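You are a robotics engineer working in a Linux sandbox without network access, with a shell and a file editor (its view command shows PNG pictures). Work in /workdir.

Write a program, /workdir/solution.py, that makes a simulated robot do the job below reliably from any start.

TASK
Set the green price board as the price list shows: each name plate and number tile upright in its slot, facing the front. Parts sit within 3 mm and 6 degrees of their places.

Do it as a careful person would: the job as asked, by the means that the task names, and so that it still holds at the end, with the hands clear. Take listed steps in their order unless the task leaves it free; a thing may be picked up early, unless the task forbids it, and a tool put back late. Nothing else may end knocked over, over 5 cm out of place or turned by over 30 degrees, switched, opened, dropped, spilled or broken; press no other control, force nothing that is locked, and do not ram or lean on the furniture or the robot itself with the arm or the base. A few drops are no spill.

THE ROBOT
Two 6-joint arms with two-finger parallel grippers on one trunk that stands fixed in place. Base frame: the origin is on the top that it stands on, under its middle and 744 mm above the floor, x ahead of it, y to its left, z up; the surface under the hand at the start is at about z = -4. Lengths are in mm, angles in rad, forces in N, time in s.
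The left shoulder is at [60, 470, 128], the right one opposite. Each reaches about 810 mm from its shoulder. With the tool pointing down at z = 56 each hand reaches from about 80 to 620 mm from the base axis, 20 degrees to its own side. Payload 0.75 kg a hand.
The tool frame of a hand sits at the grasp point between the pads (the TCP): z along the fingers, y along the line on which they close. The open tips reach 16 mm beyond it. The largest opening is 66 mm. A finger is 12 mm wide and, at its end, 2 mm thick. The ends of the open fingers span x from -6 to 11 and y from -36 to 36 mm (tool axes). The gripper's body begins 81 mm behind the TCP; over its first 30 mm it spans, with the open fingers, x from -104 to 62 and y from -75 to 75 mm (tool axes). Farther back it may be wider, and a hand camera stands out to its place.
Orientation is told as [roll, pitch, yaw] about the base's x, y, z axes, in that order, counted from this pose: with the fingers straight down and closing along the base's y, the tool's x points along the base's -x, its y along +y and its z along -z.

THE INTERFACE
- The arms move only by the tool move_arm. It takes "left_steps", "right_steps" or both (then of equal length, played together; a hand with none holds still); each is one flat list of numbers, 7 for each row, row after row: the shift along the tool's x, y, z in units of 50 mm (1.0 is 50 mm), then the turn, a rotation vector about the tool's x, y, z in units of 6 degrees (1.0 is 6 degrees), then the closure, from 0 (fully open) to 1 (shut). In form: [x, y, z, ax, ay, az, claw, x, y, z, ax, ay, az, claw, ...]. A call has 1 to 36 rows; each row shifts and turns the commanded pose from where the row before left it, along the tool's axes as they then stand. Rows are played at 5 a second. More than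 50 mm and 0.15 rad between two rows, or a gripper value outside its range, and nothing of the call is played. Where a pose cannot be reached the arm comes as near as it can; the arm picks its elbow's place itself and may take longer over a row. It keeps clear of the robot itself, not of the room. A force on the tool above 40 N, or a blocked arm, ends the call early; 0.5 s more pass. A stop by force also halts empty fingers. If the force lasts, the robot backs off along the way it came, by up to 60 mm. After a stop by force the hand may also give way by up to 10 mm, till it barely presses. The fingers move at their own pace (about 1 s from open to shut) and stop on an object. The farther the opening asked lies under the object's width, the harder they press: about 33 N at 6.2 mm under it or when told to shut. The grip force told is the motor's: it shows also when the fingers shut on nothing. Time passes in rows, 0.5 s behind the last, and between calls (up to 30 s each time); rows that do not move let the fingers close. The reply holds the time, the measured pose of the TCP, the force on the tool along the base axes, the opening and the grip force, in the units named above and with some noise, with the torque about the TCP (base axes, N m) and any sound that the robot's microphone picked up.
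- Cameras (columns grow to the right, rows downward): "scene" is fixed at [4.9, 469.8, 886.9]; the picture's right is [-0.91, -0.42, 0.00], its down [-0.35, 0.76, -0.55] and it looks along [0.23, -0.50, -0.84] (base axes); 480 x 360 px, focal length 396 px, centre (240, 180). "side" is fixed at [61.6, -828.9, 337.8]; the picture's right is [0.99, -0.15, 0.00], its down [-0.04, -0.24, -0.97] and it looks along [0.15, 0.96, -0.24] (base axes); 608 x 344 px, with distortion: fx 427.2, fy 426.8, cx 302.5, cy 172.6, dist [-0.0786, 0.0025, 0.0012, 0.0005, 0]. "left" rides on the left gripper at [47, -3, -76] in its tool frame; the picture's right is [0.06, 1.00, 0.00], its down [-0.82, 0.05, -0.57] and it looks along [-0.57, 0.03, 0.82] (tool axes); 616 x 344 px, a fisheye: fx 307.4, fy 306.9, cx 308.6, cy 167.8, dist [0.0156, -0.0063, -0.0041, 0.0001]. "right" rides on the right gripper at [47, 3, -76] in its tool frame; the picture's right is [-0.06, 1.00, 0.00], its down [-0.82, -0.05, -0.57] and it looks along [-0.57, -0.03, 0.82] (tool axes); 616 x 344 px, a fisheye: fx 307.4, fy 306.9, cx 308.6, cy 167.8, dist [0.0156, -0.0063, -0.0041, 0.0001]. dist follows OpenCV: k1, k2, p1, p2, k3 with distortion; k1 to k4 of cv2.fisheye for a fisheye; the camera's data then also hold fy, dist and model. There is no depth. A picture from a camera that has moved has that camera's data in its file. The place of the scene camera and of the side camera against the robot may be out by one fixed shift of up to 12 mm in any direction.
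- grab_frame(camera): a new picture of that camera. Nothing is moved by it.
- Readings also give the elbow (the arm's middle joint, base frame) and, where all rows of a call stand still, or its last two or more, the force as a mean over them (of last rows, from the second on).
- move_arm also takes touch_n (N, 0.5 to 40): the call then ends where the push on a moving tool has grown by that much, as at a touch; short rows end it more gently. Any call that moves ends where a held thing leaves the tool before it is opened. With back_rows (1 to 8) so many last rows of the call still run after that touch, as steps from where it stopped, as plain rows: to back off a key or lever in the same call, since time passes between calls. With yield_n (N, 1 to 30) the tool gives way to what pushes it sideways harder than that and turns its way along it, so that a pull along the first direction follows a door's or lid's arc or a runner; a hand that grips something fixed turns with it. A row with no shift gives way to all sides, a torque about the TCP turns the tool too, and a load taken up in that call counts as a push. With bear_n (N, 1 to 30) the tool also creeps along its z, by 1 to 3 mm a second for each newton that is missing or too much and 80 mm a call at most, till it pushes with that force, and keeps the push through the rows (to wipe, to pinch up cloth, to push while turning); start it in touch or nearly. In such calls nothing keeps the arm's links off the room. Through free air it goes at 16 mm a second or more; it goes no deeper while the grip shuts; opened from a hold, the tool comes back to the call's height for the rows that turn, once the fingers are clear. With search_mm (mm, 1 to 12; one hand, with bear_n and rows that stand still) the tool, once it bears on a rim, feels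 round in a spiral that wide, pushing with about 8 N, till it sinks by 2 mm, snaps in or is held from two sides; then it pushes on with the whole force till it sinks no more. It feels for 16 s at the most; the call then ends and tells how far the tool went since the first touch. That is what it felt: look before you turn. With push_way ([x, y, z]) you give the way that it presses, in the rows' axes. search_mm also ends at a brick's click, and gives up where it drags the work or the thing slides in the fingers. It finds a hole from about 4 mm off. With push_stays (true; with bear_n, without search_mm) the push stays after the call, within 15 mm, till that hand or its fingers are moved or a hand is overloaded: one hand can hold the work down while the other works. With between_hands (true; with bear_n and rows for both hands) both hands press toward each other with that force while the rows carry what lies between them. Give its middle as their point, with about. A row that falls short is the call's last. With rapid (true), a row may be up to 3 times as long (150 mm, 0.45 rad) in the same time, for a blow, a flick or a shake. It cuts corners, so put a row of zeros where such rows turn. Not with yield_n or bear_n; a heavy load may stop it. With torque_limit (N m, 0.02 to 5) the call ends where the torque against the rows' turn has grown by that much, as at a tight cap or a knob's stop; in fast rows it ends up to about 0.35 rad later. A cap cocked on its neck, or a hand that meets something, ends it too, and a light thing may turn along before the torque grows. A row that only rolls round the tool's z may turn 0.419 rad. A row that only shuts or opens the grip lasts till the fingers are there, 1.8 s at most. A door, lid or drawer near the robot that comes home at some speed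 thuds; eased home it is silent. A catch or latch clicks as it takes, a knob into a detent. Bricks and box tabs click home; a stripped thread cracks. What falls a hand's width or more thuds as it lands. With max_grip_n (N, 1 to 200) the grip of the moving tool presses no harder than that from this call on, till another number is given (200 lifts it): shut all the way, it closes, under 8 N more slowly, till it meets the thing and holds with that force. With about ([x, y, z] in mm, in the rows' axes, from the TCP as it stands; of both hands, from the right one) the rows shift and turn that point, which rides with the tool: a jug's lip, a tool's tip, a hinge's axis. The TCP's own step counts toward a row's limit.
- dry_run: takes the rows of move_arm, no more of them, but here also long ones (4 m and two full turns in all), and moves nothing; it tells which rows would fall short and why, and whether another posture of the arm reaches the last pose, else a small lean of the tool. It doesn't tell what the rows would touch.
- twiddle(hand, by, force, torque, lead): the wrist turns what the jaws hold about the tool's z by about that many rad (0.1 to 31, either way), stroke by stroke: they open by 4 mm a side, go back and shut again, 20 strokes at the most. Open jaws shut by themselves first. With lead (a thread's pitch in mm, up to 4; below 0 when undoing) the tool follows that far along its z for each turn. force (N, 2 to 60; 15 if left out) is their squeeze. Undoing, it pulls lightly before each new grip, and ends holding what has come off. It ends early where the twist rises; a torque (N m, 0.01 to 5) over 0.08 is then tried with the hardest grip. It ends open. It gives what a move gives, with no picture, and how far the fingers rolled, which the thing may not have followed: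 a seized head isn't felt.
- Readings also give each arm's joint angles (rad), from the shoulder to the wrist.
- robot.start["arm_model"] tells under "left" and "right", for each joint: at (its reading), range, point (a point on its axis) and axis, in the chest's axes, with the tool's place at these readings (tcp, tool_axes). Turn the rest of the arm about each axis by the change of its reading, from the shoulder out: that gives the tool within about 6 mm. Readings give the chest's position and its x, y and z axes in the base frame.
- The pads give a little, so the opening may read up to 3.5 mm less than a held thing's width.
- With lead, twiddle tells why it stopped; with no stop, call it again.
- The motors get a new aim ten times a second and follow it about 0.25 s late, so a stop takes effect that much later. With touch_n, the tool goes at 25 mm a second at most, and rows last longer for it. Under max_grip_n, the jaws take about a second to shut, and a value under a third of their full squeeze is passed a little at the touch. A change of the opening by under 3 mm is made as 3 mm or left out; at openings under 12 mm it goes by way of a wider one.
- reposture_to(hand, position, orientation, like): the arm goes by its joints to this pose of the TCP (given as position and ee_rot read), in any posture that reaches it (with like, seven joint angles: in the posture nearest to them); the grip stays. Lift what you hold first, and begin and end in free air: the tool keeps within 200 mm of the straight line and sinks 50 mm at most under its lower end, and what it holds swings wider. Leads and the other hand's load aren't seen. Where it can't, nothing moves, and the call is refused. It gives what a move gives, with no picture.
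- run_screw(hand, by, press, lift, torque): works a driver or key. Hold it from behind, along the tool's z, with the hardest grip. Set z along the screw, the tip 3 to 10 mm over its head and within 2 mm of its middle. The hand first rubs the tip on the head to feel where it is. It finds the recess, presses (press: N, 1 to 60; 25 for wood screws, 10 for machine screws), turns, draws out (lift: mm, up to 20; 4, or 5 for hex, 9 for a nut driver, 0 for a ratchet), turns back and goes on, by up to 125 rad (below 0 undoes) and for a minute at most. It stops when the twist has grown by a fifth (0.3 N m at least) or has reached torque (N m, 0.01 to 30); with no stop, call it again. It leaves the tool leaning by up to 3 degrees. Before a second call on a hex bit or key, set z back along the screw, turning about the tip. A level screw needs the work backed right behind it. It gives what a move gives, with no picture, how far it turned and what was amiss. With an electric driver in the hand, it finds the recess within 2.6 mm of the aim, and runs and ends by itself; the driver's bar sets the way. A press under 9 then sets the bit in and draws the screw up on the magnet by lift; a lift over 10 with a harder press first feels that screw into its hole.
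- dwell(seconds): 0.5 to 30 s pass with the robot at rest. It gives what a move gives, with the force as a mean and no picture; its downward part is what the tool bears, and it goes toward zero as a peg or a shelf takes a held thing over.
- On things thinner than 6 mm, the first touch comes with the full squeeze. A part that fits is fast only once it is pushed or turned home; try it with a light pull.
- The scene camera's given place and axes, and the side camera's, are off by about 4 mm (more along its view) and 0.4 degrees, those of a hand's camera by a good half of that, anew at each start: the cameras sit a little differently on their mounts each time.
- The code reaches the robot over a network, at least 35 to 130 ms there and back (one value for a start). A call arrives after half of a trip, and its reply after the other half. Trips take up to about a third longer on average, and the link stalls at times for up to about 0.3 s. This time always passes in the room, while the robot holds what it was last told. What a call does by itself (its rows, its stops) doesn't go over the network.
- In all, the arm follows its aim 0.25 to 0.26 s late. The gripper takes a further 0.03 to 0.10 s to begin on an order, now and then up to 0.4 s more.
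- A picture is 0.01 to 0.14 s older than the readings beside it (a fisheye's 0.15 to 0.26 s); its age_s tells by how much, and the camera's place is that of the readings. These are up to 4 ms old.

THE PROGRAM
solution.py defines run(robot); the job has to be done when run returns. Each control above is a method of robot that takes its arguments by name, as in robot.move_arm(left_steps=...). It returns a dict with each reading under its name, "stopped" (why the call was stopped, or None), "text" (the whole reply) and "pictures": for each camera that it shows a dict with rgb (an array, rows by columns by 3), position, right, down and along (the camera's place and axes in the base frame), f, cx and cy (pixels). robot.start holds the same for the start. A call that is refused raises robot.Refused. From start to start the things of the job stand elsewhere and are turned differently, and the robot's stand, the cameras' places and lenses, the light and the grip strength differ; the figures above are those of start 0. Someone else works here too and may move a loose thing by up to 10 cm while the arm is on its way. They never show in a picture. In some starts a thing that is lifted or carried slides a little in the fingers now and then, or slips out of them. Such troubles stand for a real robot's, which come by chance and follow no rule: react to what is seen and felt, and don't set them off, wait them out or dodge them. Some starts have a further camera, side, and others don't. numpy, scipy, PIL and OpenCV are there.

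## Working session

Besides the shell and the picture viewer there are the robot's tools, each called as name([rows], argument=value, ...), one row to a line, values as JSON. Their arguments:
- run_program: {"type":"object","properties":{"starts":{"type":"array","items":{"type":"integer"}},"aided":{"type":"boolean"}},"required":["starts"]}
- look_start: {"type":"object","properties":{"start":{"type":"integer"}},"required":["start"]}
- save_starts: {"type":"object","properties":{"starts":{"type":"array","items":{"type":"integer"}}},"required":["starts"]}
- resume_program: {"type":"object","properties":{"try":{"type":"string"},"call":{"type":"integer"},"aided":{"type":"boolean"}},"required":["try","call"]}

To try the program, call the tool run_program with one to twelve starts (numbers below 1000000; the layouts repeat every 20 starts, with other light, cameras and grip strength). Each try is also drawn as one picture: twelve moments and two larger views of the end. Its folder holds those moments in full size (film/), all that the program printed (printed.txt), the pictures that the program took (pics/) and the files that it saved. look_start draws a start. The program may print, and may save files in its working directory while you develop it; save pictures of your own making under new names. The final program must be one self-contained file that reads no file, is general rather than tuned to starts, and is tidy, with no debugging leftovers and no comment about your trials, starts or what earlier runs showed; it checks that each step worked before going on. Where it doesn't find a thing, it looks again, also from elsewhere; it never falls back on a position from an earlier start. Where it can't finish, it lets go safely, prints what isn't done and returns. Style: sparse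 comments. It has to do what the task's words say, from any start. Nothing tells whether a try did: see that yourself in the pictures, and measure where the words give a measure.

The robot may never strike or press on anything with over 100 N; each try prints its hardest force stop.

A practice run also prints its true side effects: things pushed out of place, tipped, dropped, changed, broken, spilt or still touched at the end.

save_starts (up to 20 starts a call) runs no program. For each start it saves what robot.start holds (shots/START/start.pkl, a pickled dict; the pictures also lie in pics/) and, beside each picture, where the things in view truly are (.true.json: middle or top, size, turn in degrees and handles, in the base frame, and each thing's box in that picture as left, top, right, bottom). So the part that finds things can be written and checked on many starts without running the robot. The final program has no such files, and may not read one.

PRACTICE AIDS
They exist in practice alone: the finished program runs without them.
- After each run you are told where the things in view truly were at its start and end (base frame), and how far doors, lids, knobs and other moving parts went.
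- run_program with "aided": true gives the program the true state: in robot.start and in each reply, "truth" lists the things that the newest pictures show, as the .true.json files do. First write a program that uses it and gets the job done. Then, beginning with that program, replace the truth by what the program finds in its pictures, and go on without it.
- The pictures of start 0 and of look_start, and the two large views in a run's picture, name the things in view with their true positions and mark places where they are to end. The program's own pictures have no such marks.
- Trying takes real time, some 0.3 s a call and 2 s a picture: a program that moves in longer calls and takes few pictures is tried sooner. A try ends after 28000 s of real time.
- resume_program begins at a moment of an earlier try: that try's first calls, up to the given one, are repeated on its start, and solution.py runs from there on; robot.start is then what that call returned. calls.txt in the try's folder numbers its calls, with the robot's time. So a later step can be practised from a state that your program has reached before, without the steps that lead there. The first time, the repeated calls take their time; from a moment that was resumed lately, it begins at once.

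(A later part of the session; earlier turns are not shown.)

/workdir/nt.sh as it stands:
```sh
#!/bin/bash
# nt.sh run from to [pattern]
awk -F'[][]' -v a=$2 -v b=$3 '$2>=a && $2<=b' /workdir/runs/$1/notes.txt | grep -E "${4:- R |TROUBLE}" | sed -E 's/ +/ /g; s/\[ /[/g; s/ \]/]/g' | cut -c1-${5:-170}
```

```bash
cd /workdir && cat src/8_task.py src/7_rescue.py
```

```text
# ---------------------------------------------------------------- the job

Plan = collections.namedtuple("Plan", "merit arm grip poses")
# Hand poses (x, y, z, yaw, lean) from which the table is searched.
LOOKOUTS = [[(200, 340, 320, 0, -10), (210, 90, 300, -10, 5)],
            [(120, 230, 300, -10, -10), (130, 90, 300, -10, -8), (270, 90, 300, -10, 20)],
            [(250, 450, 320, -45, 0), (300, 300, 320, -20, 5), (300, 150, 320, 10, 15), (300, 40, 300, -30, 20)]]


def grip_pose(part, way, lean):
    """The hand's pose on a part: fingers on its faces, the camera to its left (way 1) or right (-1)."""
    along, depth = (0, 20) if part.width == TILE else (41, 17)
    return (shift(-way * along, 0, TALL - depth) @ turn("z", (1 - way) * np.pi / 2) @ DOWN
            @ turn("y", -lean * DEG) @ shift(*-PAD))


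def near_end(hold):
    """Which end of a held part is on the camera's side: 1 for its right, -1 for its left."""
    return np.sign(hold[0, 0])


def entering(part, near, along, across, height, slant):
    """A part's pose over its seat, with its near bottom corner thus displaced and leading the way."""
    corner = near * part.width / 2
    angle = slant * (6 if part.width == TILE else 2.5) * DEG
    return shift(corner + near * along, across, height) @ turn("y", near * angle) @ shift(-corner)


class Job:
    def __init__(self, robot):
        self.world, self.faults = World(), (Trouble, robot.Refused)
        self.arms = [Arm(robot, side, self.world) for side in ("left", "right")]
        self.slots = self.world.slots
        self.wanted, self.trouble = {}, None

    def use(self, arm):
        for other in self.arms:
            if other is not arm:
                other.park()

    def reaches(self, arm, poses):
        self.use(arm)
        return arm.reaches(poses)

    def ease(self, arm, poses, shape=BODY):
        """How comfortably the arm holds the poses; below zero it cannot."""
        leeway = min(self.world.joints(arm, pose)[1] for pose in poses) - 0.08
        if leeway < -0.1:
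            return leeway
        body, shape = (np.vstack([apply(pose, points) for pose in poses]) for points in (BODY, shape))
        return min(leeway, (np.linalg.norm(body[:, :2] - arm.chain.shoulder[:2], axis=1).min() - 45) / 200,
                   (np.linalg.norm(body[:, :2], axis=1).min() - 45) / 100, (self.world.headroom(shape, 6) - 4) / 50)

    def prepare(self):
        for arm in self.arms:
            arm.align()
            arm.rise(max(0.0, 280 - arm.pose()[2, 3]), 32)
            arm.park()
            arm.calibrate()

    def missing(self):
        return [thing.name for thing in (*self.world.things, self.world.sheet) if not thing.found]

    def survey(self):
        """Looks over the table from more and more places, until everything is found."""
        for lookouts in LOOKOUTS:
            for arm in self.arms if self.missing() else ():
                self.use(arm)
                for lookout in lookouts:
                    self.scan(arm, arm.peer(arm.station(*lookout)))
        if self.missing():
            raise Trouble("not found: " + ", ".join(self.missing()))

    def scan(self, arm, shot):
        """Brings the places up to date; returns the things that the shot confirms."""
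        world = self.world
        seen = [thing for thing in world.things if thing.found and world.track(arm, shot, thing)]
        if arm.pose()[2, 3] > 200:
            seen += [thing for thing in world.things if not thing.found and world.discover(arm, shot, thing)]
        if world.board.found and arm.pose()[2, 3] > 170 and world.discover_sheet(arm, shot):
            seen.append(world.sheet)
        return seen

    def read(self, faces):
        """Takes pictures until each of the faces has been seen clearly."""
        world, reader, used = self.world, Reader(self.world, faces), [np.full(3, np.inf)]
        while not reader.done() and len(used) < 7:
            self.survey()
            views = ((arm, pose) for arm, pose in reader.vantages(self.arms)
                     if np.linalg.norm(pose[:3, 3] - used, axis=1).min() > 30 and self.ease(arm, [pose]) > 0.1
                     and world.headroom(apply(pose, hand_points(WIDE)), 25) > 25)
            arm, pose = next((view for view in itertools.islice(views, 20) if self.reaches(view[0], view[1:])), (0, 0))
            if not arm:
                break
            shot = arm.peer(pose)
            used.append(pose[:3, 3])
            self.scan(arm, shot)
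            if reader.thing.found:
                reader.offer(shot, inv(world.camera(arm)) @ world.pose(reader.thing))
        return faces

    def choose(self):
        """Gives each slot of the board the part whose lettering matches the list."""
        world = self.world
        stock = world.plates.slots + world.tiles.slots
        for _ in range(3):
            self.survey()
            listed = self.read(list_faces(world.sheet))
            for holder in (world.plates, world.tiles):
                for slot, face in zip(holder.slots, self.read([slot_face(slot) for slot in holder.slots])):
                    slot.part.face = face
            likeness = np.array([[face.likeness(slot.part.face) for slot in stock] for face in listed])
            pairs = zip(*linear_sum_assignment(-likeness))
            self.wanted = {world.board.slots[i]: stock[k].part for i, k in pairs if likeness[i, k] > 0.78}
            if len(self.wanted) == len(listed):
                break
            world.sheet.found = False

    def docking(self, slot, part, hold):
        """The hand's outermost poses while it puts the part into the slot."""
        seat, near = self.world.seat(slot), near_end(hold)
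        return [seat @ pose @ inv(hold) for pose in (shift(z=70), entering(part, near, 0, 0, 8, 1), np.eye(4))]

    def plans(self, part, source, target):
        """The arms and grips that suit both slots, the best first."""
        stand, plans = self.world.seat(source), []
        for arm, way, lean in itertools.product(self.arms, (1, -1), range(-36, 37, 6)):
            grip = grip_pose(part, way, lean)
            poses = [shift(z=z) @ stand @ grip for z in (80, 0)] + self.docking(target, part, inv(grip))
            ease = self.ease(arm, poses)
            if ease > 0:
                roll = max(abs(self.world.joints(arm, pose)[0][5]) for pose in poses[1:3])
                plans.append(Plan(min(ease, 0.4) - 0.01 * abs(lean) - 0.03 * roll, arm, grip, poses))
        return sorted(plans, key=lambda plan: -plan.merit)

    def plan(self, source, target):
        """The next slot and the way to it: the target, or one from which the other arm can go on."""
        part = source.part
        ways = [(plan.merit + 0.3, target, plan) for plan in self.plans(part, source, target)]
        for stop in self.world.vacancies(part) if not ways or ways[0][0] < 0.15 else ():
            onward = self.plans(part, stop, target)
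            if onward and stop is not target:
                ways += [(min(plan.merit, onward[0].merit), stop, plan) for plan in self.plans(part, source, stop)]
        for _, slot, plan in sorted(ways, key=lambda way: -way[0])[:24]:
            if self.reaches(plan.arm, plan.poses):
                return slot, plan
        raise Trouble("out of reach")

    def look(self, arm, thing, must=False):
        """A picture from where the hand is, which has to agree with the known places."""
        shot = arm.shoot()
        seen = [other for other in self.world.things if self.world.track(arm, shot, other)]
        if thing in seen:
            thing.doubted = False
        elif must and not thing.doubted:
            thing.found, thing.doubted = False, True
        if self.missing():
            raise Trouble("no longer there: " + ", ".join(self.missing()))
        return shot

    def check_hold(self, arm, slot):
        """Looks at the held part against changing backgrounds, to tell how it has slid in the fingers."""
        shots, part, near = [], arm.part, near_end(arm.hold)
        for along, across, height in ((12 + part.width / 5, -14, 76), (0, -9, 66), (14, 12, 70), (0, 8, 66)):
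            arm.travel(self.world.seat(slot) @ entering(part, near, along, across, height, 0) @ inv(arm.hold))
            shots.append(self.look(arm, slot.thing, must=not shots))
            if len(shots) > 1:
                view = inv(self.world.mount(arm)) @ arm.hold
                move, _, sure = edge_on(shots[-2:], view, part.width, apply(inv(arm.hold), PAD))
                if sure:
                    break
        arm.hold = arm.hold @ move

    def take(self, arm, slot, grip):
        def above(height):
            return shift(z=height) @ self.world.seat(slot) @ grip

        arm.gap = WIDE
        arm.travel(above(80))
        self.look(arm, slot.thing, must=True)
        arm.gap = NARROW
        arm.glide([above(34)], 15)
        self.look(arm, slot.thing)
        arm.glide([above(28), above(0)], 12)
        arm.settle(above(0), PAD)
        arm.seize(slot.part, above(0), grip)
        slot.part = None
        arm.rise(25, 8)

    def put(self, arm, slot):
        for across in (0, 1.5, -1.5):
            self.check_hold(arm, slot)
            if self.ease(arm, self.docking(slot, arm.part, arm.hold)) < -0.06:
                raise Trouble("out of reach")
            if self.insert(arm, slot, across):
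                arm.part, slot.part = None, arm.part
                arm.set_gap(18.0)
                arm.rise(45)
                return self.check_seat(arm, slot)
            arm.rise(55)
        raise Trouble("it does not enter its slot")

    def insert(self, arm, slot, across):
        """Dips the near corner into the slot, draws it against the slot's end and lowers the rest."""
        def at(*entry):
            return self.world.seat(slot) @ entering(arm.part, near, *entry) @ inv(arm.hold)

        def press(*entries, stride=4):
            arm.glide([at(*entry) for entry in entries], stride, free=False)
            return apply(inv(self.world.seat(slot)) @ arm.pose(), corner)

        near, rim, draw = near_end(arm.hold), slot.depth, 2.0 * (slot in slot.thing.slots)
        corner = apply(arm.hold, (near * arm.part.width / 2, 0, 0))
        if press((0, 0, 60, 0.2), (0, 0, rim + 18, 0.6), stride=12)[2] > rim + 24:
            return False
        self.look(arm, slot.thing)
        arm.glide([at(-3.5, across, rim + 6, 1)], 8)
        arm.settle(at(-3.5, across, rim + 5, 1), corner)
        # A part that catches on the bevel slides off it when rubbed along it.
        for push in (0, 2, 4):
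            press((-3.5, across, rim - 3 - push, 1))
            press((draw, across, rim - 5 - push, 1))
            spot = press((draw, across / 2, rim - 8 - push, 0.6))
            if spot[2] < rim - 5:
                return any(press((along, 0, height, 0.15))[2] < 5 for along, height in ((draw / 2, 1), (0, -2)))
            across -= 0.8 * spot[1]
        return False

    def check_seat(self, arm, slot):
        shot = self.look(arm, slot.thing)
        view = inv(self.world.camera(arm)) @ self.world.seat(slot)
        _, moved, sure = edge_on([shot], view, slot.width, np.array([0, 0, slot.depth]), slot.depth - 3)
        if moved or not sure or not slot.part.certain():
            slot.part.spot, slot.part = self.world.seat(slot)[:3, 3], None
            raise Trouble("it is not seated")

    def stow(self, arm, best=None):
        """Puts the held part into the best slot if the arm can, else into the handiest empty one."""
        self.survey()
        self.use(arm)
        eases = {slot: self.ease(arm, self.docking(slot, arm.part, arm.hold))
                 for slot in self.world.vacancies(arm.part)}
        if max(eases.values(), default=0) <= 0:
            raise Trouble("no slot is in reach")
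        self.put(arm, best if eases.get(best, 0) > 0 else max(eases, key=eases.get))

    def set_down(self, arm):
        """Leaves the held part on a clear spot of the table."""
        self.use(arm)
        shape = apply(arm.hold, arm.part.corners)
        for x, y in itertools.product((300, 220, 380), (300, 380, 220, 140, 460)):
            pose = arm.station(x, y, 0)
            pose = shift(z=self.world.level + 1 - apply(pose, shape)[:, 2].min()) @ pose
            if self.ease(arm, [pose]) > 0 and self.world.headroom(apply(pose, np.vstack([shape, hand_points(WIDE)])), 30) > 0:
                arm.travel(shift(z=40) @ pose)
                arm.glide([pose], 8, free=False)
                arm.part = None
                arm.set_gap(WIDE)
                return arm.rise(80)
        raise Trouble("the table has no room")

    def let_go(self):
        for arm, step in itertools.product(self.arms, (self.stow, self.stow, self.set_down)):
            if arm.part and (arm.upright or step == self.set_down):
                self.attempt(step, arm)

    def advance(self, slot):
        """Brings the slot's part one step nearer to it."""
        part = self.wanted[slot]
        self.survey()
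        arm = next((arm for arm in self.arms if arm.part), None)
        source = next((other for other in self.slots if other.part is part), None)
        if arm and arm.part is not part:
            raise Trouble("a hand is full")
        if arm and arm.upright:
            self.stow(arm, slot)
        elif arm:
            Rescue(self, part, slot).hand_over(arm)
        elif not (source is slot or slot.vacant()):
            raise Trouble("the slot is taken")
        elif source:
            stop, plan = self.plan(source, slot)
            self.take(plan.arm, source, plan.grip)
            self.put(plan.arm, stop)
        elif part.spot is not None:
            Rescue(self, part, slot).pick_up()
        else:
            raise Trouble("a part is lost")

    def undone(self):
        return [slot for slot in self.world.board.slots if not slot.part or slot.part is not self.wanted.get(slot)]

    def turn_of(self, slot):
        """Tiles before plates, the lowest step first, and on a step towards the camera of the hand that fills it."""
        source = next((other for other in self.slots if other.part is self.wanted[slot]), None)
        plans = self.plans(self.wanted[slot], source, slot) if source else []
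        return slot.width, slot.seat[2, 3], slot.seat[0, 3] * (near_end(inv(plans[0].grip)) if plans else 1)

    def attempt(self, step, *args):
        """Whether the step worked; if not, the hands draw back."""
        try:
            step(*args)
            return True
        except self.faults as trouble:
            self.trouble = trouble
        for arm in self.arms:
            with contextlib.suppress(*self.faults):
                room = self.world.headroom(apply(arm.pose(), arm.outline()), 10)
                if room < 15:
                    arm.rise(20 - room)
        return False

    def fill(self, slot):
        patience = 30
        while patience > 0 and slot in self.undone():
            patience -= 1 if self.attempt(self.advance, slot) else 4
< truncated lines 317-356 >
...)])


def any_grips(part):
    """Grips from all sides on a part's faces or edges, each with the width that it spans."""
    size = np.array([part.width, THICK, TALL])
    for axis, closing in enumerate((turn("z", np.pi / 2), np.eye(4), turn("x", np.pi / 2))):
        reach = np.maximum(size / 2 - 8, 0) * (np.arange(3) != axis)
        spots = corners(*(np.linspace(-r, r, 1 + 2 * int(np.ceil(r / 14))) for r in reach))
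        for spot, angle, way in itertools.product(spots if size[axis] < WIDE else (), range(0, 360, 15), (0, np.pi)):
            grip = MIDDLE @ shift(*spot) @ closing @ turn("y", angle * DEG) @ turn("z", way) @ shift(*-PAD)
            if apply(inv(grip), part.corners)[:, 2].min() > -45:
                yield from ((grip @ shift(x), size[axis]) for x in ((0,) if axis == 1 else (0, 3, -3)))


def upright_grips(part):
    return [grip_pose(part, way, lean) for lean in sorted(range(-36, 37, 6), key=abs) for way in (1, -1)]


class Rescue:
    """Gets a part that is out of place back into a grip by which it can be put into a slot."""

    def __init__(self, job, part, slot):
        self.job, self.world, self.part, self.slot = job, job.world, part, slot

    def peer(self, arm, pose):
        self.job.use(arm)
        shot = arm.peer(pose)
        for thing in self.world.things:
            self.world.track(arm, shot, thing)
            thing.found = True
        return shot

    def circuit(self, spot):
        """An arm's views of the spot from all round."""
        rounds = []
        for arm in sorted(self.job.arms, key=lambda arm: -arm.outward * spot[1]):
            poses = []
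            for yaw in range(0, 360, 15):
                hands = (shift(*spot) @ turn("z", yaw * DEG) @ turn("y", lean * DEG) @ DOWN
                         @ shift(*(far, 0, -far) - arm.mount[:3, 3]) for lean in (12, 28, -6) for far in range(155, 260, 15))
                pose = next((hand for hand in hands if self.job.ease(arm, [hand]) > 0.1
                             and self.world.headroom(apply(hand, hand_points(WIDE)), 25) > 70), None)
                if pose is not None:
                    poses.append((self.world.joints(arm, pose)[0][5], arm, pose))
            rounds.append(sorted(poses, key=lambda entry: entry[0]))
        poses = max(rounds, key=len)
        return [poses[int(k)][1:] for k in np.linspace(0.1, 0.9, 4) * len(poses) if poses]

    def search(self):
        """The part's pose, from pictures about the place where it was last, or else of the whole table."""
        spot, traces = self.part.spot.copy(), []
        spot[2] = self.world.level + 20 - 0.6 * self.world.headroom(spot[None] * [1, 1, 0], 20)
        table = [(arm, arm.station(*place)) for arm in self.job.arms for place in LOOKOUTS[0] + LOOKOUTS[2]]
        views, scatter = self.circuit(spot), 130
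        for _ in range(6):
            traces += [Trace(self.world, arm, self.peer(arm, pose)) for arm, pose in views or table]
            pose, clarity = locate(self.world, traces, self.part, spot, scatter)
            middle = (pose @ MIDDLE)[:3, 3]
            self.part.clues = 0.1 * np.array([(pose @ half)[2, 2] for half in HALF_TURNS])
            half = self.way_round([(trace.shot, inv(trace.camera) @ pose) for trace in traces])
            if np.linalg.norm((middle - spot) * [1, 1, 0.4]) > 50:
                spot, views = middle, self.circuit(middle)
            elif clarity + max(0, self.part.clues[0]) > 0.8:
                self.part.spot = middle
                return pose @ half
            elif scatter < 1000:
                views, scatter = table, 1000
            else:
                break
        self.part.spot = None
        raise Trouble("a fallen part is not to be found")

    def way_round(self, views):
        """The half turn that makes the part's print fit the (shot, view) pairs best."""
        for shot, view in views:
            self.part.clues += [self.part.face.evidence(shot, view @ half @ shift(y=-THICK / 2)) for half in HALF_TURNS]
        best = self.part.clues.argmax()
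        self.part.clues = self.part.clues[np.arange(4) ^ best]
        return HALF_TURNS[best]

    def use_of(self, arm, grip):
        """2 if the arm can put the part into its slot by this grip, 1 if only into another one."""
        slots = (slot for slot in [self.slot] + self.world.vacancies(self.part)
                 if self.job.ease(arm, self.job.docking(slot, self.part, inv(grip))) > 0.05)
        return {self.slot: 2, None: 0}.get(next(slots, None), 1)

    def picks(self, stand, relief):
        """Ways to lift the part, the best first."""
        options = [(grip, THICK, True) for grip in upright_grips(self.part) if self.part.certain()]
        found = []
        for grip, span, upright in options + [(*option, False) for option in any_grips(self.part)]:
            # Fingers that shut on the faces of a leaning part turn it square to them.
            lean = np.clip(np.arcsin((stand @ grip)[2, 1] * 0.999), -0.6, 0.6)
            for skew in (0, lean / 2, lean) if span == THICK and abs(lean) > 0.15 else (0,):
                pose = stand @ grip @ shift(*PAD) @ turn("x", skew) @ shift(*-PAD)
                gap = span + 7 + round(12 * abs(skew))
                room = (pose[2, 2] < -0.7 and relief.room([pose @ shift(z=-4)], span + 1)
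                        and relief.room([pose @ shift(z=-z) for z in (4, 20, 45)], gap))
                for arm in self.job.arms if room else ():
                    poses = [pose @ shift(z=-70), pose, shift(z=60) @ pose]
                    ease = self.job.ease(arm, poses, HUB)
                    use = self.use_of(arm, grip) if upright and ease > 0 else 0
                    if ease > 0 and (use or not upright):
                        off_centre = np.linalg.norm(apply(inv(MIDDLE) @ grip, PAD)) * (span > THICK)
                        merit = (room + 3 * min(ease, 0.3) - 4 * pose[2, 2] - 0.02 * off_centre - 3 * abs(skew)
                                 + 1.5 * use + (grip[2, 2] > -0.2))
                        found.append((merit, arm, poses, gap + 2 * room - 2, grip, span, upright))
        return [entry[1:] for entry in sorted(found, key=lambda entry: -entry[0])]

    def pick_up(self):
        """Finds the part and lifts it, or first draws it elsewhere, unless it stands in a slot as it should."""
        stand, relief = self.search(), Relief(self.world)
        fumbled, self.part.fumbled = self.part.fumbled, False
        for slot in self.world.vacancies(self.part):
            off = untwist(inv(self.world.seat(slot) @ MIDDLE) @ stand @ MIDDLE)
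            if np.linalg.norm(off[:3]) < 2.2 and np.linalg.norm(off[3:]) < 4 * DEG:
                slot.part = self.part
                return
        if not any(step(stand, relief) for step in (self.lift, self.drag)[::-1 if fumbled else 1]):
            raise Trouble("a fallen part cannot be gripped")

    def approach(self, arm, pose):
        """Takes a last picture from the pose; returns how much it corrects the place of the nearest thing."""
        near = min(self.world.things, key=lambda thing: np.linalg.norm((self.world.pose(thing) - pose)[:2, 3]))
        before = self.world.pose(near)
        self.peer(arm, pose)
        return self.world.pose(near) @ inv(before)

    def lift(self, stand, relief):
        for arm, poses, gap, grip, span, upright in self.picks(stand, relief)[:20]:
            if self.job.reaches(arm, poses):
                self.part.fumbled = True
                goal = self.approach(arm, poses[0]) @ poses[1]
                arm.gap = gap
                outside = goal @ shift(z=max(apply(inv(grip), self.part.corners)[:, 2].min() - 21, -35))
                arm.glide([outside], 15)
                arm.settle(outside, PAD)
                arm.creep(goal, 7)
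                arm.seize(self.part, goal, grip, span, upright)
                arm.rise(60, 8)
                self.part.fumbled = False
                return True
        return False

    def drags(self, stand, relief):
        """Level shifts of the part that nothing is in the way of, each with its promise for a grip."""
        size = np.array([self.part.width, THICK, TALL])
        body = apply(stand @ MIDDLE, corners(np.linspace(-0.47, 0.47, 9), [0], np.linspace(-0.47, 0.47, 7)) * size)
        steep = [(stand @ grip, span) for grip, span in any_grips(self.part) if (stand @ grip)[2, 2] < -0.93][::3]
        for heading in range(0, 360, 10):
            for far in range(5, 130, 5):
                move = far * turn("z", heading * DEG)[:3, 0]
                sink = relief.above(relief.core, body + move).min()
                if sink < -1:
                    break
                if far in (20, 45, 80, 125):
                    there = shift(*move[:2], 7 - max(sink, 3))
                    grips = sum(relief.room([there @ pose], span + 7) for pose, span in steep)
                    reach = min(np.linalg.norm((body.mean(0) + move - arm.chain.shoulder)[:2]) for arm in self.job.arms)
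                    yield np.log1p(grips) - abs(reach - np.clip(reach, 210, 500)) / 12 - far / 100 - sink / 40, move

    def drag(self, stand, relief):
        """Presses the shut fingers on the part and draws it to where it can be gripped."""
        size, found = np.array([self.part.width, THICK, TALL]), []
        up = np.eye(3)[abs(stand[2, :3]).argmax()] * np.sign(stand[2, :3])
        for promise, move in 60 * sorted(self.drags(stand, relief), key=lambda entry: -entry[0])[:25]:
            aside = RANDOM.uniform(-1, 1, 3) * np.maximum(size / 2 - 7, 0) * (up == 0)
            hand = twist([0, 0, 0, *RANDOM.normal(0, 0.2, 2), 0]) @ turn("z", RANDOM.uniform(0, 2 * np.pi)) @ DOWN
            touch = shift(*apply(stand @ MIDDLE, aside + up * size / 2)) @ hand @ shift(*-TIP)
            path = [shift(*share * move) @ touch for share in np.linspace(0, 1, 9)]
            for arm in self.job.arms:
                ease = self.job.ease(arm, path[::8], HUB)
                room = ease > 0 and relief.room(path, 0)
                if room:
                    found.append((promise + room + 10 * min(ease, 0.3) - np.linalg.norm(aside) / 30, arm, touch, move))
        for _, arm, start, move in sorted(found, key=lambda entry: -entry[0])[:40]:
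            if self.job.reaches(arm, [shift(z=70) @ start, start, shift(*move) @ start]):
                start = self.approach(arm, shift(z=70) @ start) @ start
                arm.set_gap(0.0)
                arm.glide([shift(z=8) @ start], 12)
                pressed = arm.creep(shift(z=-6) @ start, 5)
                arm.glide([pressed, shift(*move) @ pressed], 6, free=False)
                self.part.spot = self.part.spot + move
                arm.rise(70)
                return True
        return False

    def takeovers(self, giver, taker):
        """The taker's grips that keep clear of the giver: from the top if they are of use, else from below."""
        tree = cKDTree(apply(inv(giver.hold), hand_shell(giver.opening + 10)))
        grips = [shift(z=z) @ grip for z in (0, 4) for grip in upright_grips(self.part)]
        below = [shift(z=abs(lean) / 30 - 8) @ HALF_TURNS[2] @ grip_pose(self.part, way, lean)
                 for lean in (0, 30, -30, 60, -60, 90, -90) for way in (1, -1)]
        options = [(self.use_of(taker, grip), grip, True) for grip in grips] + [(0.5, grip, False) for grip in below]
        for use, grip, upright in sorted(options, key=lambda option: -option[0]):
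            if use and tree.query(apply(grip, hand_shell(NARROW)))[0].min() > 6:
                yield grip, upright

    def meeting(self, giver, taker, grip):
        """Where the giver should hold the part for this grip, and from where the taker looks at it first."""
        hand, found = inv(giver.hold), []
        level = frame(Rotation.align_vectors([(0, -giver.outward, 0)], [(hand - grip)[:3, 2]])[0].as_matrix())
        side = np.sign(grip[:3, 1] @ (hand[:3, 2] - [0, 0.3, 0]))
        for x, spin, slant in itertools.product((220, 320), range(0, 360, 15), (35, 50)):
            stand = shift(x, 0, 310) @ turn("y", spin * DEG) @ level @ inv(MIDDLE)
            beside = stand @ frame(grip[:3, :3], MIDDLE[:3, 3]) @ turn("x", side * slant * DEG) @ shift(35, 0, -80)
            poses = [beside, stand @ grip @ shift(z=-70), stand @ grip]
            swing = np.ptp([self.world.joints(taker, pose)[0] for pose in poses], axis=0).max()
            ease = min(self.job.ease(giver, [stand @ hand, stand @ hand @ shift(z=-70)]), self.job.ease(taker, poses))
            if ease > 0.05 and swing < 2:
                found.append((min(ease, 0.5) - 0.2 * (stand @ (hand + grip))[2, 2] + RANDOM.random() / 5, stand, beside))
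        return max(found, key=lambda entry: entry[0])[1:] if found else None

    def sight(self, giver, taker, beside):
        """The pose of the part in the giver's fingers as the taker sees it, and the half turn that it is out by."""
        taker.gap = WIDE
        taker.travel(shift(y=110 * taker.outward) @ beside)
        taker.glide([beside])
        shot, camera = taker.shoot(), self.world.camera(taker)
        view = inv(camera) @ giver.pose() @ giver.hold
        fingers = apply(inv(giver.hold), hand_shell(giver.opening))
        before = (fingers[:, 1] * np.sign(inv(view)[1, 3]) > 2) & (np.linalg.norm(fingers - MIDDLE[:3, 3], axis=1) < 75)
        if giver.opening < 2 * THICK:
            shot.hide([cv2.convexHull(shot.project(apply(view, fingers[before])).astype(np.int32))[:, 0]])
        shot.any_background = True
        fit = Fit(shot, self.part.solid, view, spread(shift(*apply(view, MIDDLE[:3, 3])), (4, 4, 0.7), 2))
        if fit.quality < 0.6:
            return camera @ view, HALF_TURNS[0]
        return camera @ fit.view, self.way_round([(shot, fit.view)])

    def hand_over(self, giver):
        """Passes the part to the other arm, unless that sees it the other way round."""
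        taker = next(arm for arm in self.job.arms if arm is not giver)
        plans = ((self.meeting(giver, taker, grip), grip, upright) for grip, upright in self.takeovers(giver, taker))
        meeting, grip, upright = next((plan for plan in plans if plan[0]), (None, None, None))
        if not meeting:
            raise Trouble("the arms cannot pass it on")
        self.job.use(giver)
        giver.travel(meeting[0] @ inv(giver.hold))
        stand, half = self.sight(giver, taker, meeting[1])
        if half is not HALF_TURNS[0]:
            giver.hold = giver.hold @ half
            return
        goal = stand @ grip
        taker.gap = NARROW
        taker.glide([goal @ shift(z=-70)])
        try:
            taker.glide([goal], 12)
            taker.settle(goal, PAD)
            taker.seize(self.part, goal, grip, THICK, upright)
            giver.part = None
            giver.set_gap(min(giver.opening + 14, WIDE))
        finally:
            free = giver if taker.part else taker
            free.glide([free.pose() @ shift(z=-70)], 15, free=False)
```

```bash
cd /workdir && sed -n 312,345p src/8_task.py; sed -n 1,34p src/7_rescue.py; cat src/5_reading.py; cat src/x5.py src/x1.py
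```

```text
    def fill(self, slot):
        patience = 30
        while patience > 0 and slot in self.undone():
            patience -= 1 if self.attempt(self.advance, slot) else 4
        self.let_go()

    def work(self):
        if not all(any(self.attempt(step) for _ in range(3)) for step in (self.prepare, self.choose)):
            return
        for slot in 2 * sorted(self.wanted, key=self.turn_of):
            self.fill(slot)

    def finish(self):
        self.let_go()
        for arm in self.arms:
            self.attempt(arm.park)
        for slot in self.undone():
            step, column = divmod(self.slots.index(slot), 4)
            print(f"Not done: {('bottom', 'middle', 'top')[step]} line, " + (f"digit {column}" if column else "name"))
        print(f"Last trouble: {self.trouble}" if self.undone() else "The price board is set.")


def run(robot):
    job = Job(robot)
    try:
        job.work()
    finally:
        job.finish()
# The gripper's body more closely: its rail, the bracket on one side and the camera on the other.
CROSS = np.vstack([corners(range(-36, 35, 7), range(-84, 85, 7), [-88]), corners(range(-104, -36, 7), range(-21, 22, 7), [-81]),
                   corners(range(36, 65, 7), [-12, -4, 4, 12], [-70])])
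HUB = corners([-35, 0, 35], [-35, 0, 35], [-110, -200])
HALF_TURNS = [np.eye(4)] + [MIDDLE @ turn(axis, np.pi) @ inv(MIDDLE) for axis in "xyz"]


@functools.lru_cache
def hand_shell(opening):
    """Points all over the fingers and the gripper's body."""
    points = []
    for z in np.linspace(-78, 15, 32):
        low, high, back = (np.interp(z, [-50, -35, 15], v) for v in ([-34, -20, -3], [28, 20, 10], [30, 25, 2]))
        points.append(corners(np.linspace(low, high, 7), opening / 2 + np.linspace(0, back, 3), [z]))
    fingers = np.vstack(points)
    return np.vstack([fingers, fingers * [1, -1, 1]] + [CROSS - [0, 0, z] for z in (0, 20, 40)])


def any_grips(part):
    """Grips from all sides on a part's faces or edges, each with the width that it spans."""
    size = np.array([part.width, THICK, TALL])
    for axis, closing in enumerate((turn("z", np.pi / 2), np.eye(4), turn("x", np.pi / 2))):
        reach = np.maximum(size / 2 - 8, 0) * (np.arange(3) != axis)
        spots = corners(*(np.linspace(-r, r, 1 + 2 * int(np.ceil(r / 14))) for r in reach))
        for spot, angle, way in itertools.product(spots if size[axis] < WIDE else (), range(0, 360, 15), (0, np.pi)):
            grip = MIDDLE @ shift(*spot) @ closing @ turn("y", angle * DEG) @ turn("z", way) @ shift(*-PAD)
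            if apply(inv(grip), part.corners)[:, 2].min() > -45:
                yield from ((grip @ shift(x), size[axis]) for x in ((0,) if axis == 1 else (0, 3, -3)))


def upright_grips(part):
    return [grip_pose(part, way, lean) for lean in sorted(range(-36, 37, 6), key=abs) for way in (1, -1)]


# ---------------------------------------------------------------- reading

class Face:
    """A printed area (x0, x1, z0, z1) at a pose on a thing, with the clearest picture of it so far."""

    def __init__(self, thing, pose, box, margin, needed):
        self.thing, self.pose, self.box, self.margin, self.needed = thing, pose, box, margin, needed
        self.probes = apply(pose, corners(np.linspace(*box[:2], 6), [-1], np.linspace(*box[2:], 3)))
        x0, x1, z0, z1 = box + margin * np.array([-1, 1, -1, 1])
        x, z = np.meshgrid(np.arange(x0, x1, 0.5), np.arange(z1, z0, -0.5))
        self.grid = np.dstack([x, 0 * x, z])
        self.ink, self.letters, self.clarity = None, None, 0.0

    def inked(self, shot, view):
        grey = np.log(shot.sample(shot.rgb, shot.project(apply(view, self.grid)))[..., 1] + 4)
        return cv2.GaussianBlur(1 - np.exp(grey - ndimage.grey_closing(cv2.GaussianBlur(grey, (0, 0), 2), 41)), (0, 0), 1)

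    def capture(self, shot, view):
        """Keeps the print, and its lettering cut out and brought to a standard size."""
        ink = self.inked(shot, view @ self.pose)
        core = (slice(2 * self.margin, -2 * self.margin),) * 2
        strokes, count = ndimage.label(ink > max(0.5 * np.percentile(ink[core], 97), 0.15))
        whole = np.bincount(strokes.ravel())
        kept = (np.bincount(strokes[core].ravel(), minlength=count + 1) > 0.6 * whole) & (whole > 60)
        rows, columns = np.nonzero(kept[strokes] & (strokes > 0))
        if len(rows):
            crop = ink[rows.min():rows.max() + 1, columns.min():columns.max() + 1]
            size = (120, 24) if ink.shape[1] > 120 else (24, 32)
            self.letters = cv2.GaussianBlur(cv2.resize(crop, size, interpolation=cv2.INTER_AREA), (0, 0), 1.2)
            self.ink = ink * ndimage.binary_dilation(kept[strokes] & (strokes > 0), iterations=3)
        return len(rows) > 0

    def evidence(self, shot, view):
        """From -1 if the shot shows a blank where the face would be, to 1 if it shows the print."""
        if unit(inv(view @ shift(z=TALL / 2))[:3, 3])[1] > -0.25:
            return 0.0
        shown = shot.shows(apply(view, self.grid))
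        seen, kept, whole = (cv2.GaussianBlur(ink, (0, 0), 4)
                             for ink in (shown * self.inked(shot, view), shown * self.ink, self.ink))
        return (kept * (2 * np.minimum(seen, 1.2 * kept) - kept)).sum() / (whole ** 2).sum()

    def likeness(self, other):
        if self.letters is None or other.letters is None or self.letters.shape != other.letters.shape:
            return 0.0
        return np.corrcoef(self.letters.ravel(), other.letters.ravel())[0, 1]


def slot_face(slot):
    box = (-13, 13, 17, 48) if slot.width == TILE else (-30, 61, 17, 48)
    return Face(slot.thing, slot.seat @ shift(y=-THICK / 2), box, 4, 0.6)


def list_faces(sheet):
    """The list's names and digits, in the order of the board's slots."""
    boxes = [(-133, 22, -22, 9)] + [(x - 14, x + 14, -20, 20) for x in FIGURES[1:]]
    return [Face(sheet, SHEET @ shift(z=line), box, 10, 0.45) for line in LINES for box in boxes]


class Reader:
    """Works out how well faces of one thing show from a place, and where they would show best."""

    def __init__(self, world, faces):
        self.world, self.faces, self.thing = world, faces, faces[0].thing
        self.probes = np.array([face.probes for face in faces])

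    def done(self):
        return all(face.clarity >= 1 for face in self.faces)

    def clarity(self, eye):
        """Each face's resolution from the eye (in the thing's frame) against what it needs; 0 if hidden."""
        sight = self.probes - eye
        hidden = np.zeros(len(self.faces), bool)
        for solid, pose in self.world.around(self.world.pose(self.thing)):
            hidden |= (solid.cast(shift(*-eye) @ pose, sight.reshape(-1, 3))[0] < 1).reshape(len(hidden), -1).any(1)
        scale = 307 * (sight.mean(1) @ self.faces[0].pose[:3, 1]) / (sight.mean(1) ** 2).sum(1)
        return np.maximum(scale, 0) * ~hidden / [face.needed for face in self.faces]

    def framed(self, shot, view, border):
        return shot.sample(shot.room, shot.project(apply(view, self.probes))).min(1) > border

    def offer(self, shot, view):
        for face, clarity in zip(self.faces, self.clarity(inv(view)[:3, 3]) * self.framed(shot, view, 4)):
            if clarity > face.clarity and face.capture(shot, view):
                face.clarity = clarity

    def vantages(self, arms):
        """Pairs of arm and hand pose, the most telling first."""
        wanted = np.array([face.clarity < 1 for face in self.faces])
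        stand, middle, found = self.world.pose(self.thing), self.probes[wanted].mean((0, 1)), []
        hands = [turn("z", yaw * DEG) @ turn("y", -lean * DEG) @ DOWN
                 for yaw in range(-180, 180, 20) for lean in (-24, -12, 0, 12, 24)]
        for side, up, far in itertools.product((0, -20, 20, -40, 40), (25, 38, 50, 60), (170, 230, 310, 400)):
            eye = middle + apply(turn("z", side * DEG) @ turn("x", -up * DEG), (0, -far, 0))
            clarity = self.clarity(eye)
            worth = wanted * (clarity > 1.08) * (2 + np.minimum(clarity, 1.7))
            for hand in hands if worth.any() else ():
                camera = frame((hand @ arms[0].mount)[:3, :3], apply(stand, eye))
                gain = worth @ self.framed(arms[0].blank, inv(camera) @ stand, 13)
                for arm in arms if gain else ():
                    pose = camera @ inv(arm.mount)
                    found.append((gain * (1 - 0.01 * abs(arm.chain.inverse(pose) - arm.q).sum()), arm, pose))
        return [entry[1:] for entry in sorted(found, key=lambda entry: -entry[0])]




def drop(job, source, target, share):
    stop, plan = job.plan(source, target)
    arm = plan.arm
    job.take(arm, source, plan.grip)
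    route = arm.route(job.world.seat(stop) @ shift(z=70) @ inv(arm.hold))
    if share < 0.15:
        arm.rise(10 + 300 * share)
    else:
        arm.glide(route[:1 + int((share - 0.15) / 0.8 * len(route))])
    arm.part.spot, arm.part, arm.gap = arm.pose()[:3, 3], None, 20.0
    arm.glide([shift(*RNG.normal(0, 15, 2), 10) @ arm.pose() @ turn("x", RNG.normal(0, 0.1))])
    dbg("R DROP", share)


def dev_main(job):
    global RNG
    RNG = np.random.default_rng(int(abs(job.arms[0].reading[:3, 3].sum()) * 1000))
    job.prepare()
    job.choose()
    order = sorted(job.wanted, key=job.turn_of)
    for k in sorted(RNG.choice(9, 3, replace=False)) + sorted(9 + RNG.choice(3, 2, replace=False)):
        slot = order[k]
        source = next(s for s in job.slots if s.part is job.wanted[slot])
        job.attempt(job.survey)
        job.attempt(drop, job, source, slot, RNG.uniform(0, 1))
        job.fill(slot)
        dbg("R END", slot not in job.undone(), show_pose(job.world.seat(slot), slot.width))
        if slot in job.undone():
            print("FAILED", len(LOG))


def dev_main(job):
    try:
        job.work()
    finally:
        job.finish()
```

```bash
cd /workdir && ./nt.sh 023_start50 237 320; cat src/dev.py
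```

```text
[237] R END True [310. -45.2 69.8] tilt 0 yaw -91 up[0. 0. 1.] true number four [-1. -1.8 -0.8] tilt 0 yaw -92.0
[247] seize R left o4.9 True pad [-40.9 0. 36.2] F[4.3 -0.5 0.1]
[250] R DROP 0.32125492569371616
[258] R locate 1.3 [361.4 328. 59.4] tilt 135 yaw -64 up[-0. 0.7 -0.7] true kiwi name pl [-9.4 -8. -14.4] tilt 54 yaw -65.0
[258] way_round R [1.8 0.1 -0.7 -0.1] False
[258] picks R 139 left span 6.0 upright False pad [-57. 0. 44.] z [-0.6 -0.3 -0.7] gap 17.0
[283] creep R miss [-0.9 0.3 0.1] F[1.3 -1.4 2.1]
[284] seize R left o5.1 False pad [-59. 0. 44.7] F[1.8 -0.3 11.3]
[289] sight R off [-0. -0. 0. -0. 0. 0.] [319.4 0.9 309.4] tilt 96 yaw -148 up[1. -0.2 -0.1] true kiwi name pl [-0.4 -19.9 -3.4] tilt 85 yaw 30.0
[292] seize R right o4.9 True pad [40.8 0. 34.7] F[-1. -2.7 -0.5]
[313] R END True [263.8 127.8 37.5] tilt 0 yaw -91 up[0. 0. 1.] true kiwi name pl [0.2 -2.8 -0.5] tilt 180 yaw 88.0


# ================================================================ DEV HARNESS
import pickle, time, traceback
np.set_printoptions(suppress=True, precision=1, linewidth=170)
LOG, NOTES, JOB = [], [], []


def dbg(*a):
    NOTES.append(f"[{len(LOG) - 1}] " + " ".join(str(x) for x in a))


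class Spy:
    def __init__(self, robot):
        self.r, self.start, self.Refused = robot, robot.start, robot.Refused
        LOG.append(("start", {}, robot.start, None))

    def __getattr__(self, name):
        def call(**k):
            reply = getattr(self.r, name)(**k)
            slim = dict(reply)
            slim["pictures"] = {c: {a: b for a, b in p.items() if a != "rgb"} for c, p in reply.get("pictures", {}).items()}
            state = None
            if JOB:
                w = JOB[0].world
                state = dict(x=w.state.copy(), P=w.doubt.copy() if name == "grab_frame" else None,
                             cells={getattr(t, "name", t): c for t, c in w.cells.items()},
                             filled={t.name: [s.part.width if s.part else 0 for s in t.slots + t.rests] for t in w.things},
                             arms={a.side: dict(aim=a.aim, q=a.q, mount=a.mount, hold=a.hold, bias=a.bias.copy(), opening=a.opening,
                                                part=a.part.width if a.part else 0) for a in JOB[0].arms})
            LOG.append((name, k, slim, state))
            odd = [f"{a}: {b}" for a, b in reply.items() if not (a.startswith(("left_", "right_", "chest")) or "joints allow" in a
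                   or a in ("text", "time_s", "truth", "pictures", "taken") or b is None)]
            if odd:
                dbg(name, str(odd)[:400])
            return reply
        return call


def traced(cls, name, show):
    plain = getattr(cls, name)

    def wrapped(self, *a, **k):
        out = plain(self, *a, **k)
        text = show(self, out, *a, **k)
        if text:
            dbg(name, text)
        return out
    setattr(cls, name, wrapped)


def show_fit(w, f, arm, shot, t, *a, **k):
    if not f and t.found:
        return None
    return f"{arm.side} {t.name} " + (f"q{f.quality:.2f} s{f.support:.0f} {w.state[w.cells[t]] * [1, 1, 1 / DEG]} z{w.level:.1f}" if f else "-")


traced(World, "track", show_fit)
traced(World, "discover", show_fit)
traced(World, "discover_sheet", lambda w, ok, *a: ok and f"{w.state[w.cells[w.sheet]] * [1, 1, 1 / DEG]}")
traced(Arm, "calibrate", lambda a, q: f"{a.side} {q} {a.mount[:3, 3]}")
traced(Arm, "settle", lambda a, _, goal, point=(0, 0, 0), *r, **k: f"{a.miss(goal, point)}")
traced(Arm, "creep", lambda a, _, goal, f: f"R miss {a.miss(goal)} F{np.array(LOG[-1][2][a.side + '_contact_force'])}")
traced(Arm, "glide", lambda a, _, poses, *r, **k: f"{a.side} to {poses[-1][:3, 3]} miss {a.miss(poses[-1])} F{np.array(LOG[-1][2][a.side + '_contact_force'])} o{a.opening}")


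traced(Job, "plan", lambda j, o, s, t: f"PLAN {j.slots.index(s)}>{j.slots.index(t)} via {j.slots.index(o[0])} {o[1].arm.side} {o[1].merit:.2f}")
traced(Job, "choose", lambda j, o: str([[s.part for s in j.slots].index(p) for p in j.wanted.values()]))
def show_attempt(j, ok, step, *a):
    if not ok:
        text = f"TROUBLE {step.__name__} {[j.slots.index(s) for s in a if s in j.slots]} {j.trouble}"
        if "lost" not in text:
            print(len(LOG), text[8:120])
        return text


traced(Job, "attempt", show_attempt)
_edge_on, _locate = edge_on, locate


def true_near(c, w):
    tr = [t for t in LOG[-1][2].get("truth") or [] if t["name"].endswith(" tile" if w < 50 else "name plate")]
    t = min(tr, key=lambda t: np.linalg.norm(t["centre"] - c), default=None)
    return t and f"true {t['name'][:12]} {t['centre'] - c} tilt {t['tilt']} yaw {t['yaw']}"


def show_pose(p, w):
    return f"{(p @ MIDDLE)[:3, 3]} tilt {np.arccos(p[2, 2]) / DEG:.0f} yaw {np.arctan2(p[1, 0], p[0, 0]) / DEG:.0f} up{p[2, :3]} {true_near((p @ MIDDLE)[:3, 3], w)}"


def locate(*a):
    out = _locate(*a)
    dbg("R locate", f"{out[1]:.1f}", show_pose(out[0], a[2].width))
    return out


traced(Rescue, "way_round", lambda r, o, v: f"R {r.part.clues} {o is HALF_TURNS[0]}")
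traced(Rescue, "picks", lambda r, o, *a: f"R {len(o)} " + (f"{o[0][0].side} span {o[0][4]} upright {o[0][5]} pad {apply(o[0][3], PAD)} z {o[0][1][1][:3, 2]} gap {o[0][2]}" if o else ""))
traced(Rescue, "drag", lambda r, o, *a: f"R {o} to {r.part.spot}")
traced(Rescue, "sight", lambda r, o, g, t, b: f"R off {untwist(inv(g.pose() @ g.hold @ MIDDLE) @ o[0] @ MIDDLE) / [1, 1, 1, DEG, DEG, DEG]} " + show_pose(o[0], r.part.width))
traced(Arm, "seize", lambda a, o, *r: f"R {a.side} o{a.opening} {a.upright} pad {apply(inv(a.hold), PAD)} F{np.array(LOG[-1][2][a.side + '_contact_force'])}")


def edge_on(*a):
    out = _edge_on(*a)
    dbg("edge_on", len(a) == 4, (apply(out[0], [0, 0, 26]) - [0, 0, 26])[::2], round(float(untwist(out[0])[4] / DEG), 1), "MOVED" if out[1] else "", out[2])
    return out


def run(robot):
    t0 = time.process_time()
    try:
        JOB.append(Job(Spy(robot)))
        dev_main(JOB[0])
    except Exception:
        print(traceback.format_exc()[-420:])
    finally:
        pickle.dump(LOG, open("log.pkl", "wb"))
        open("notes.txt", "w").write("\n".join(NOTES) + "\n")
        print("calls", len(LOG), "cpu", round(time.process_time() - t0))
```

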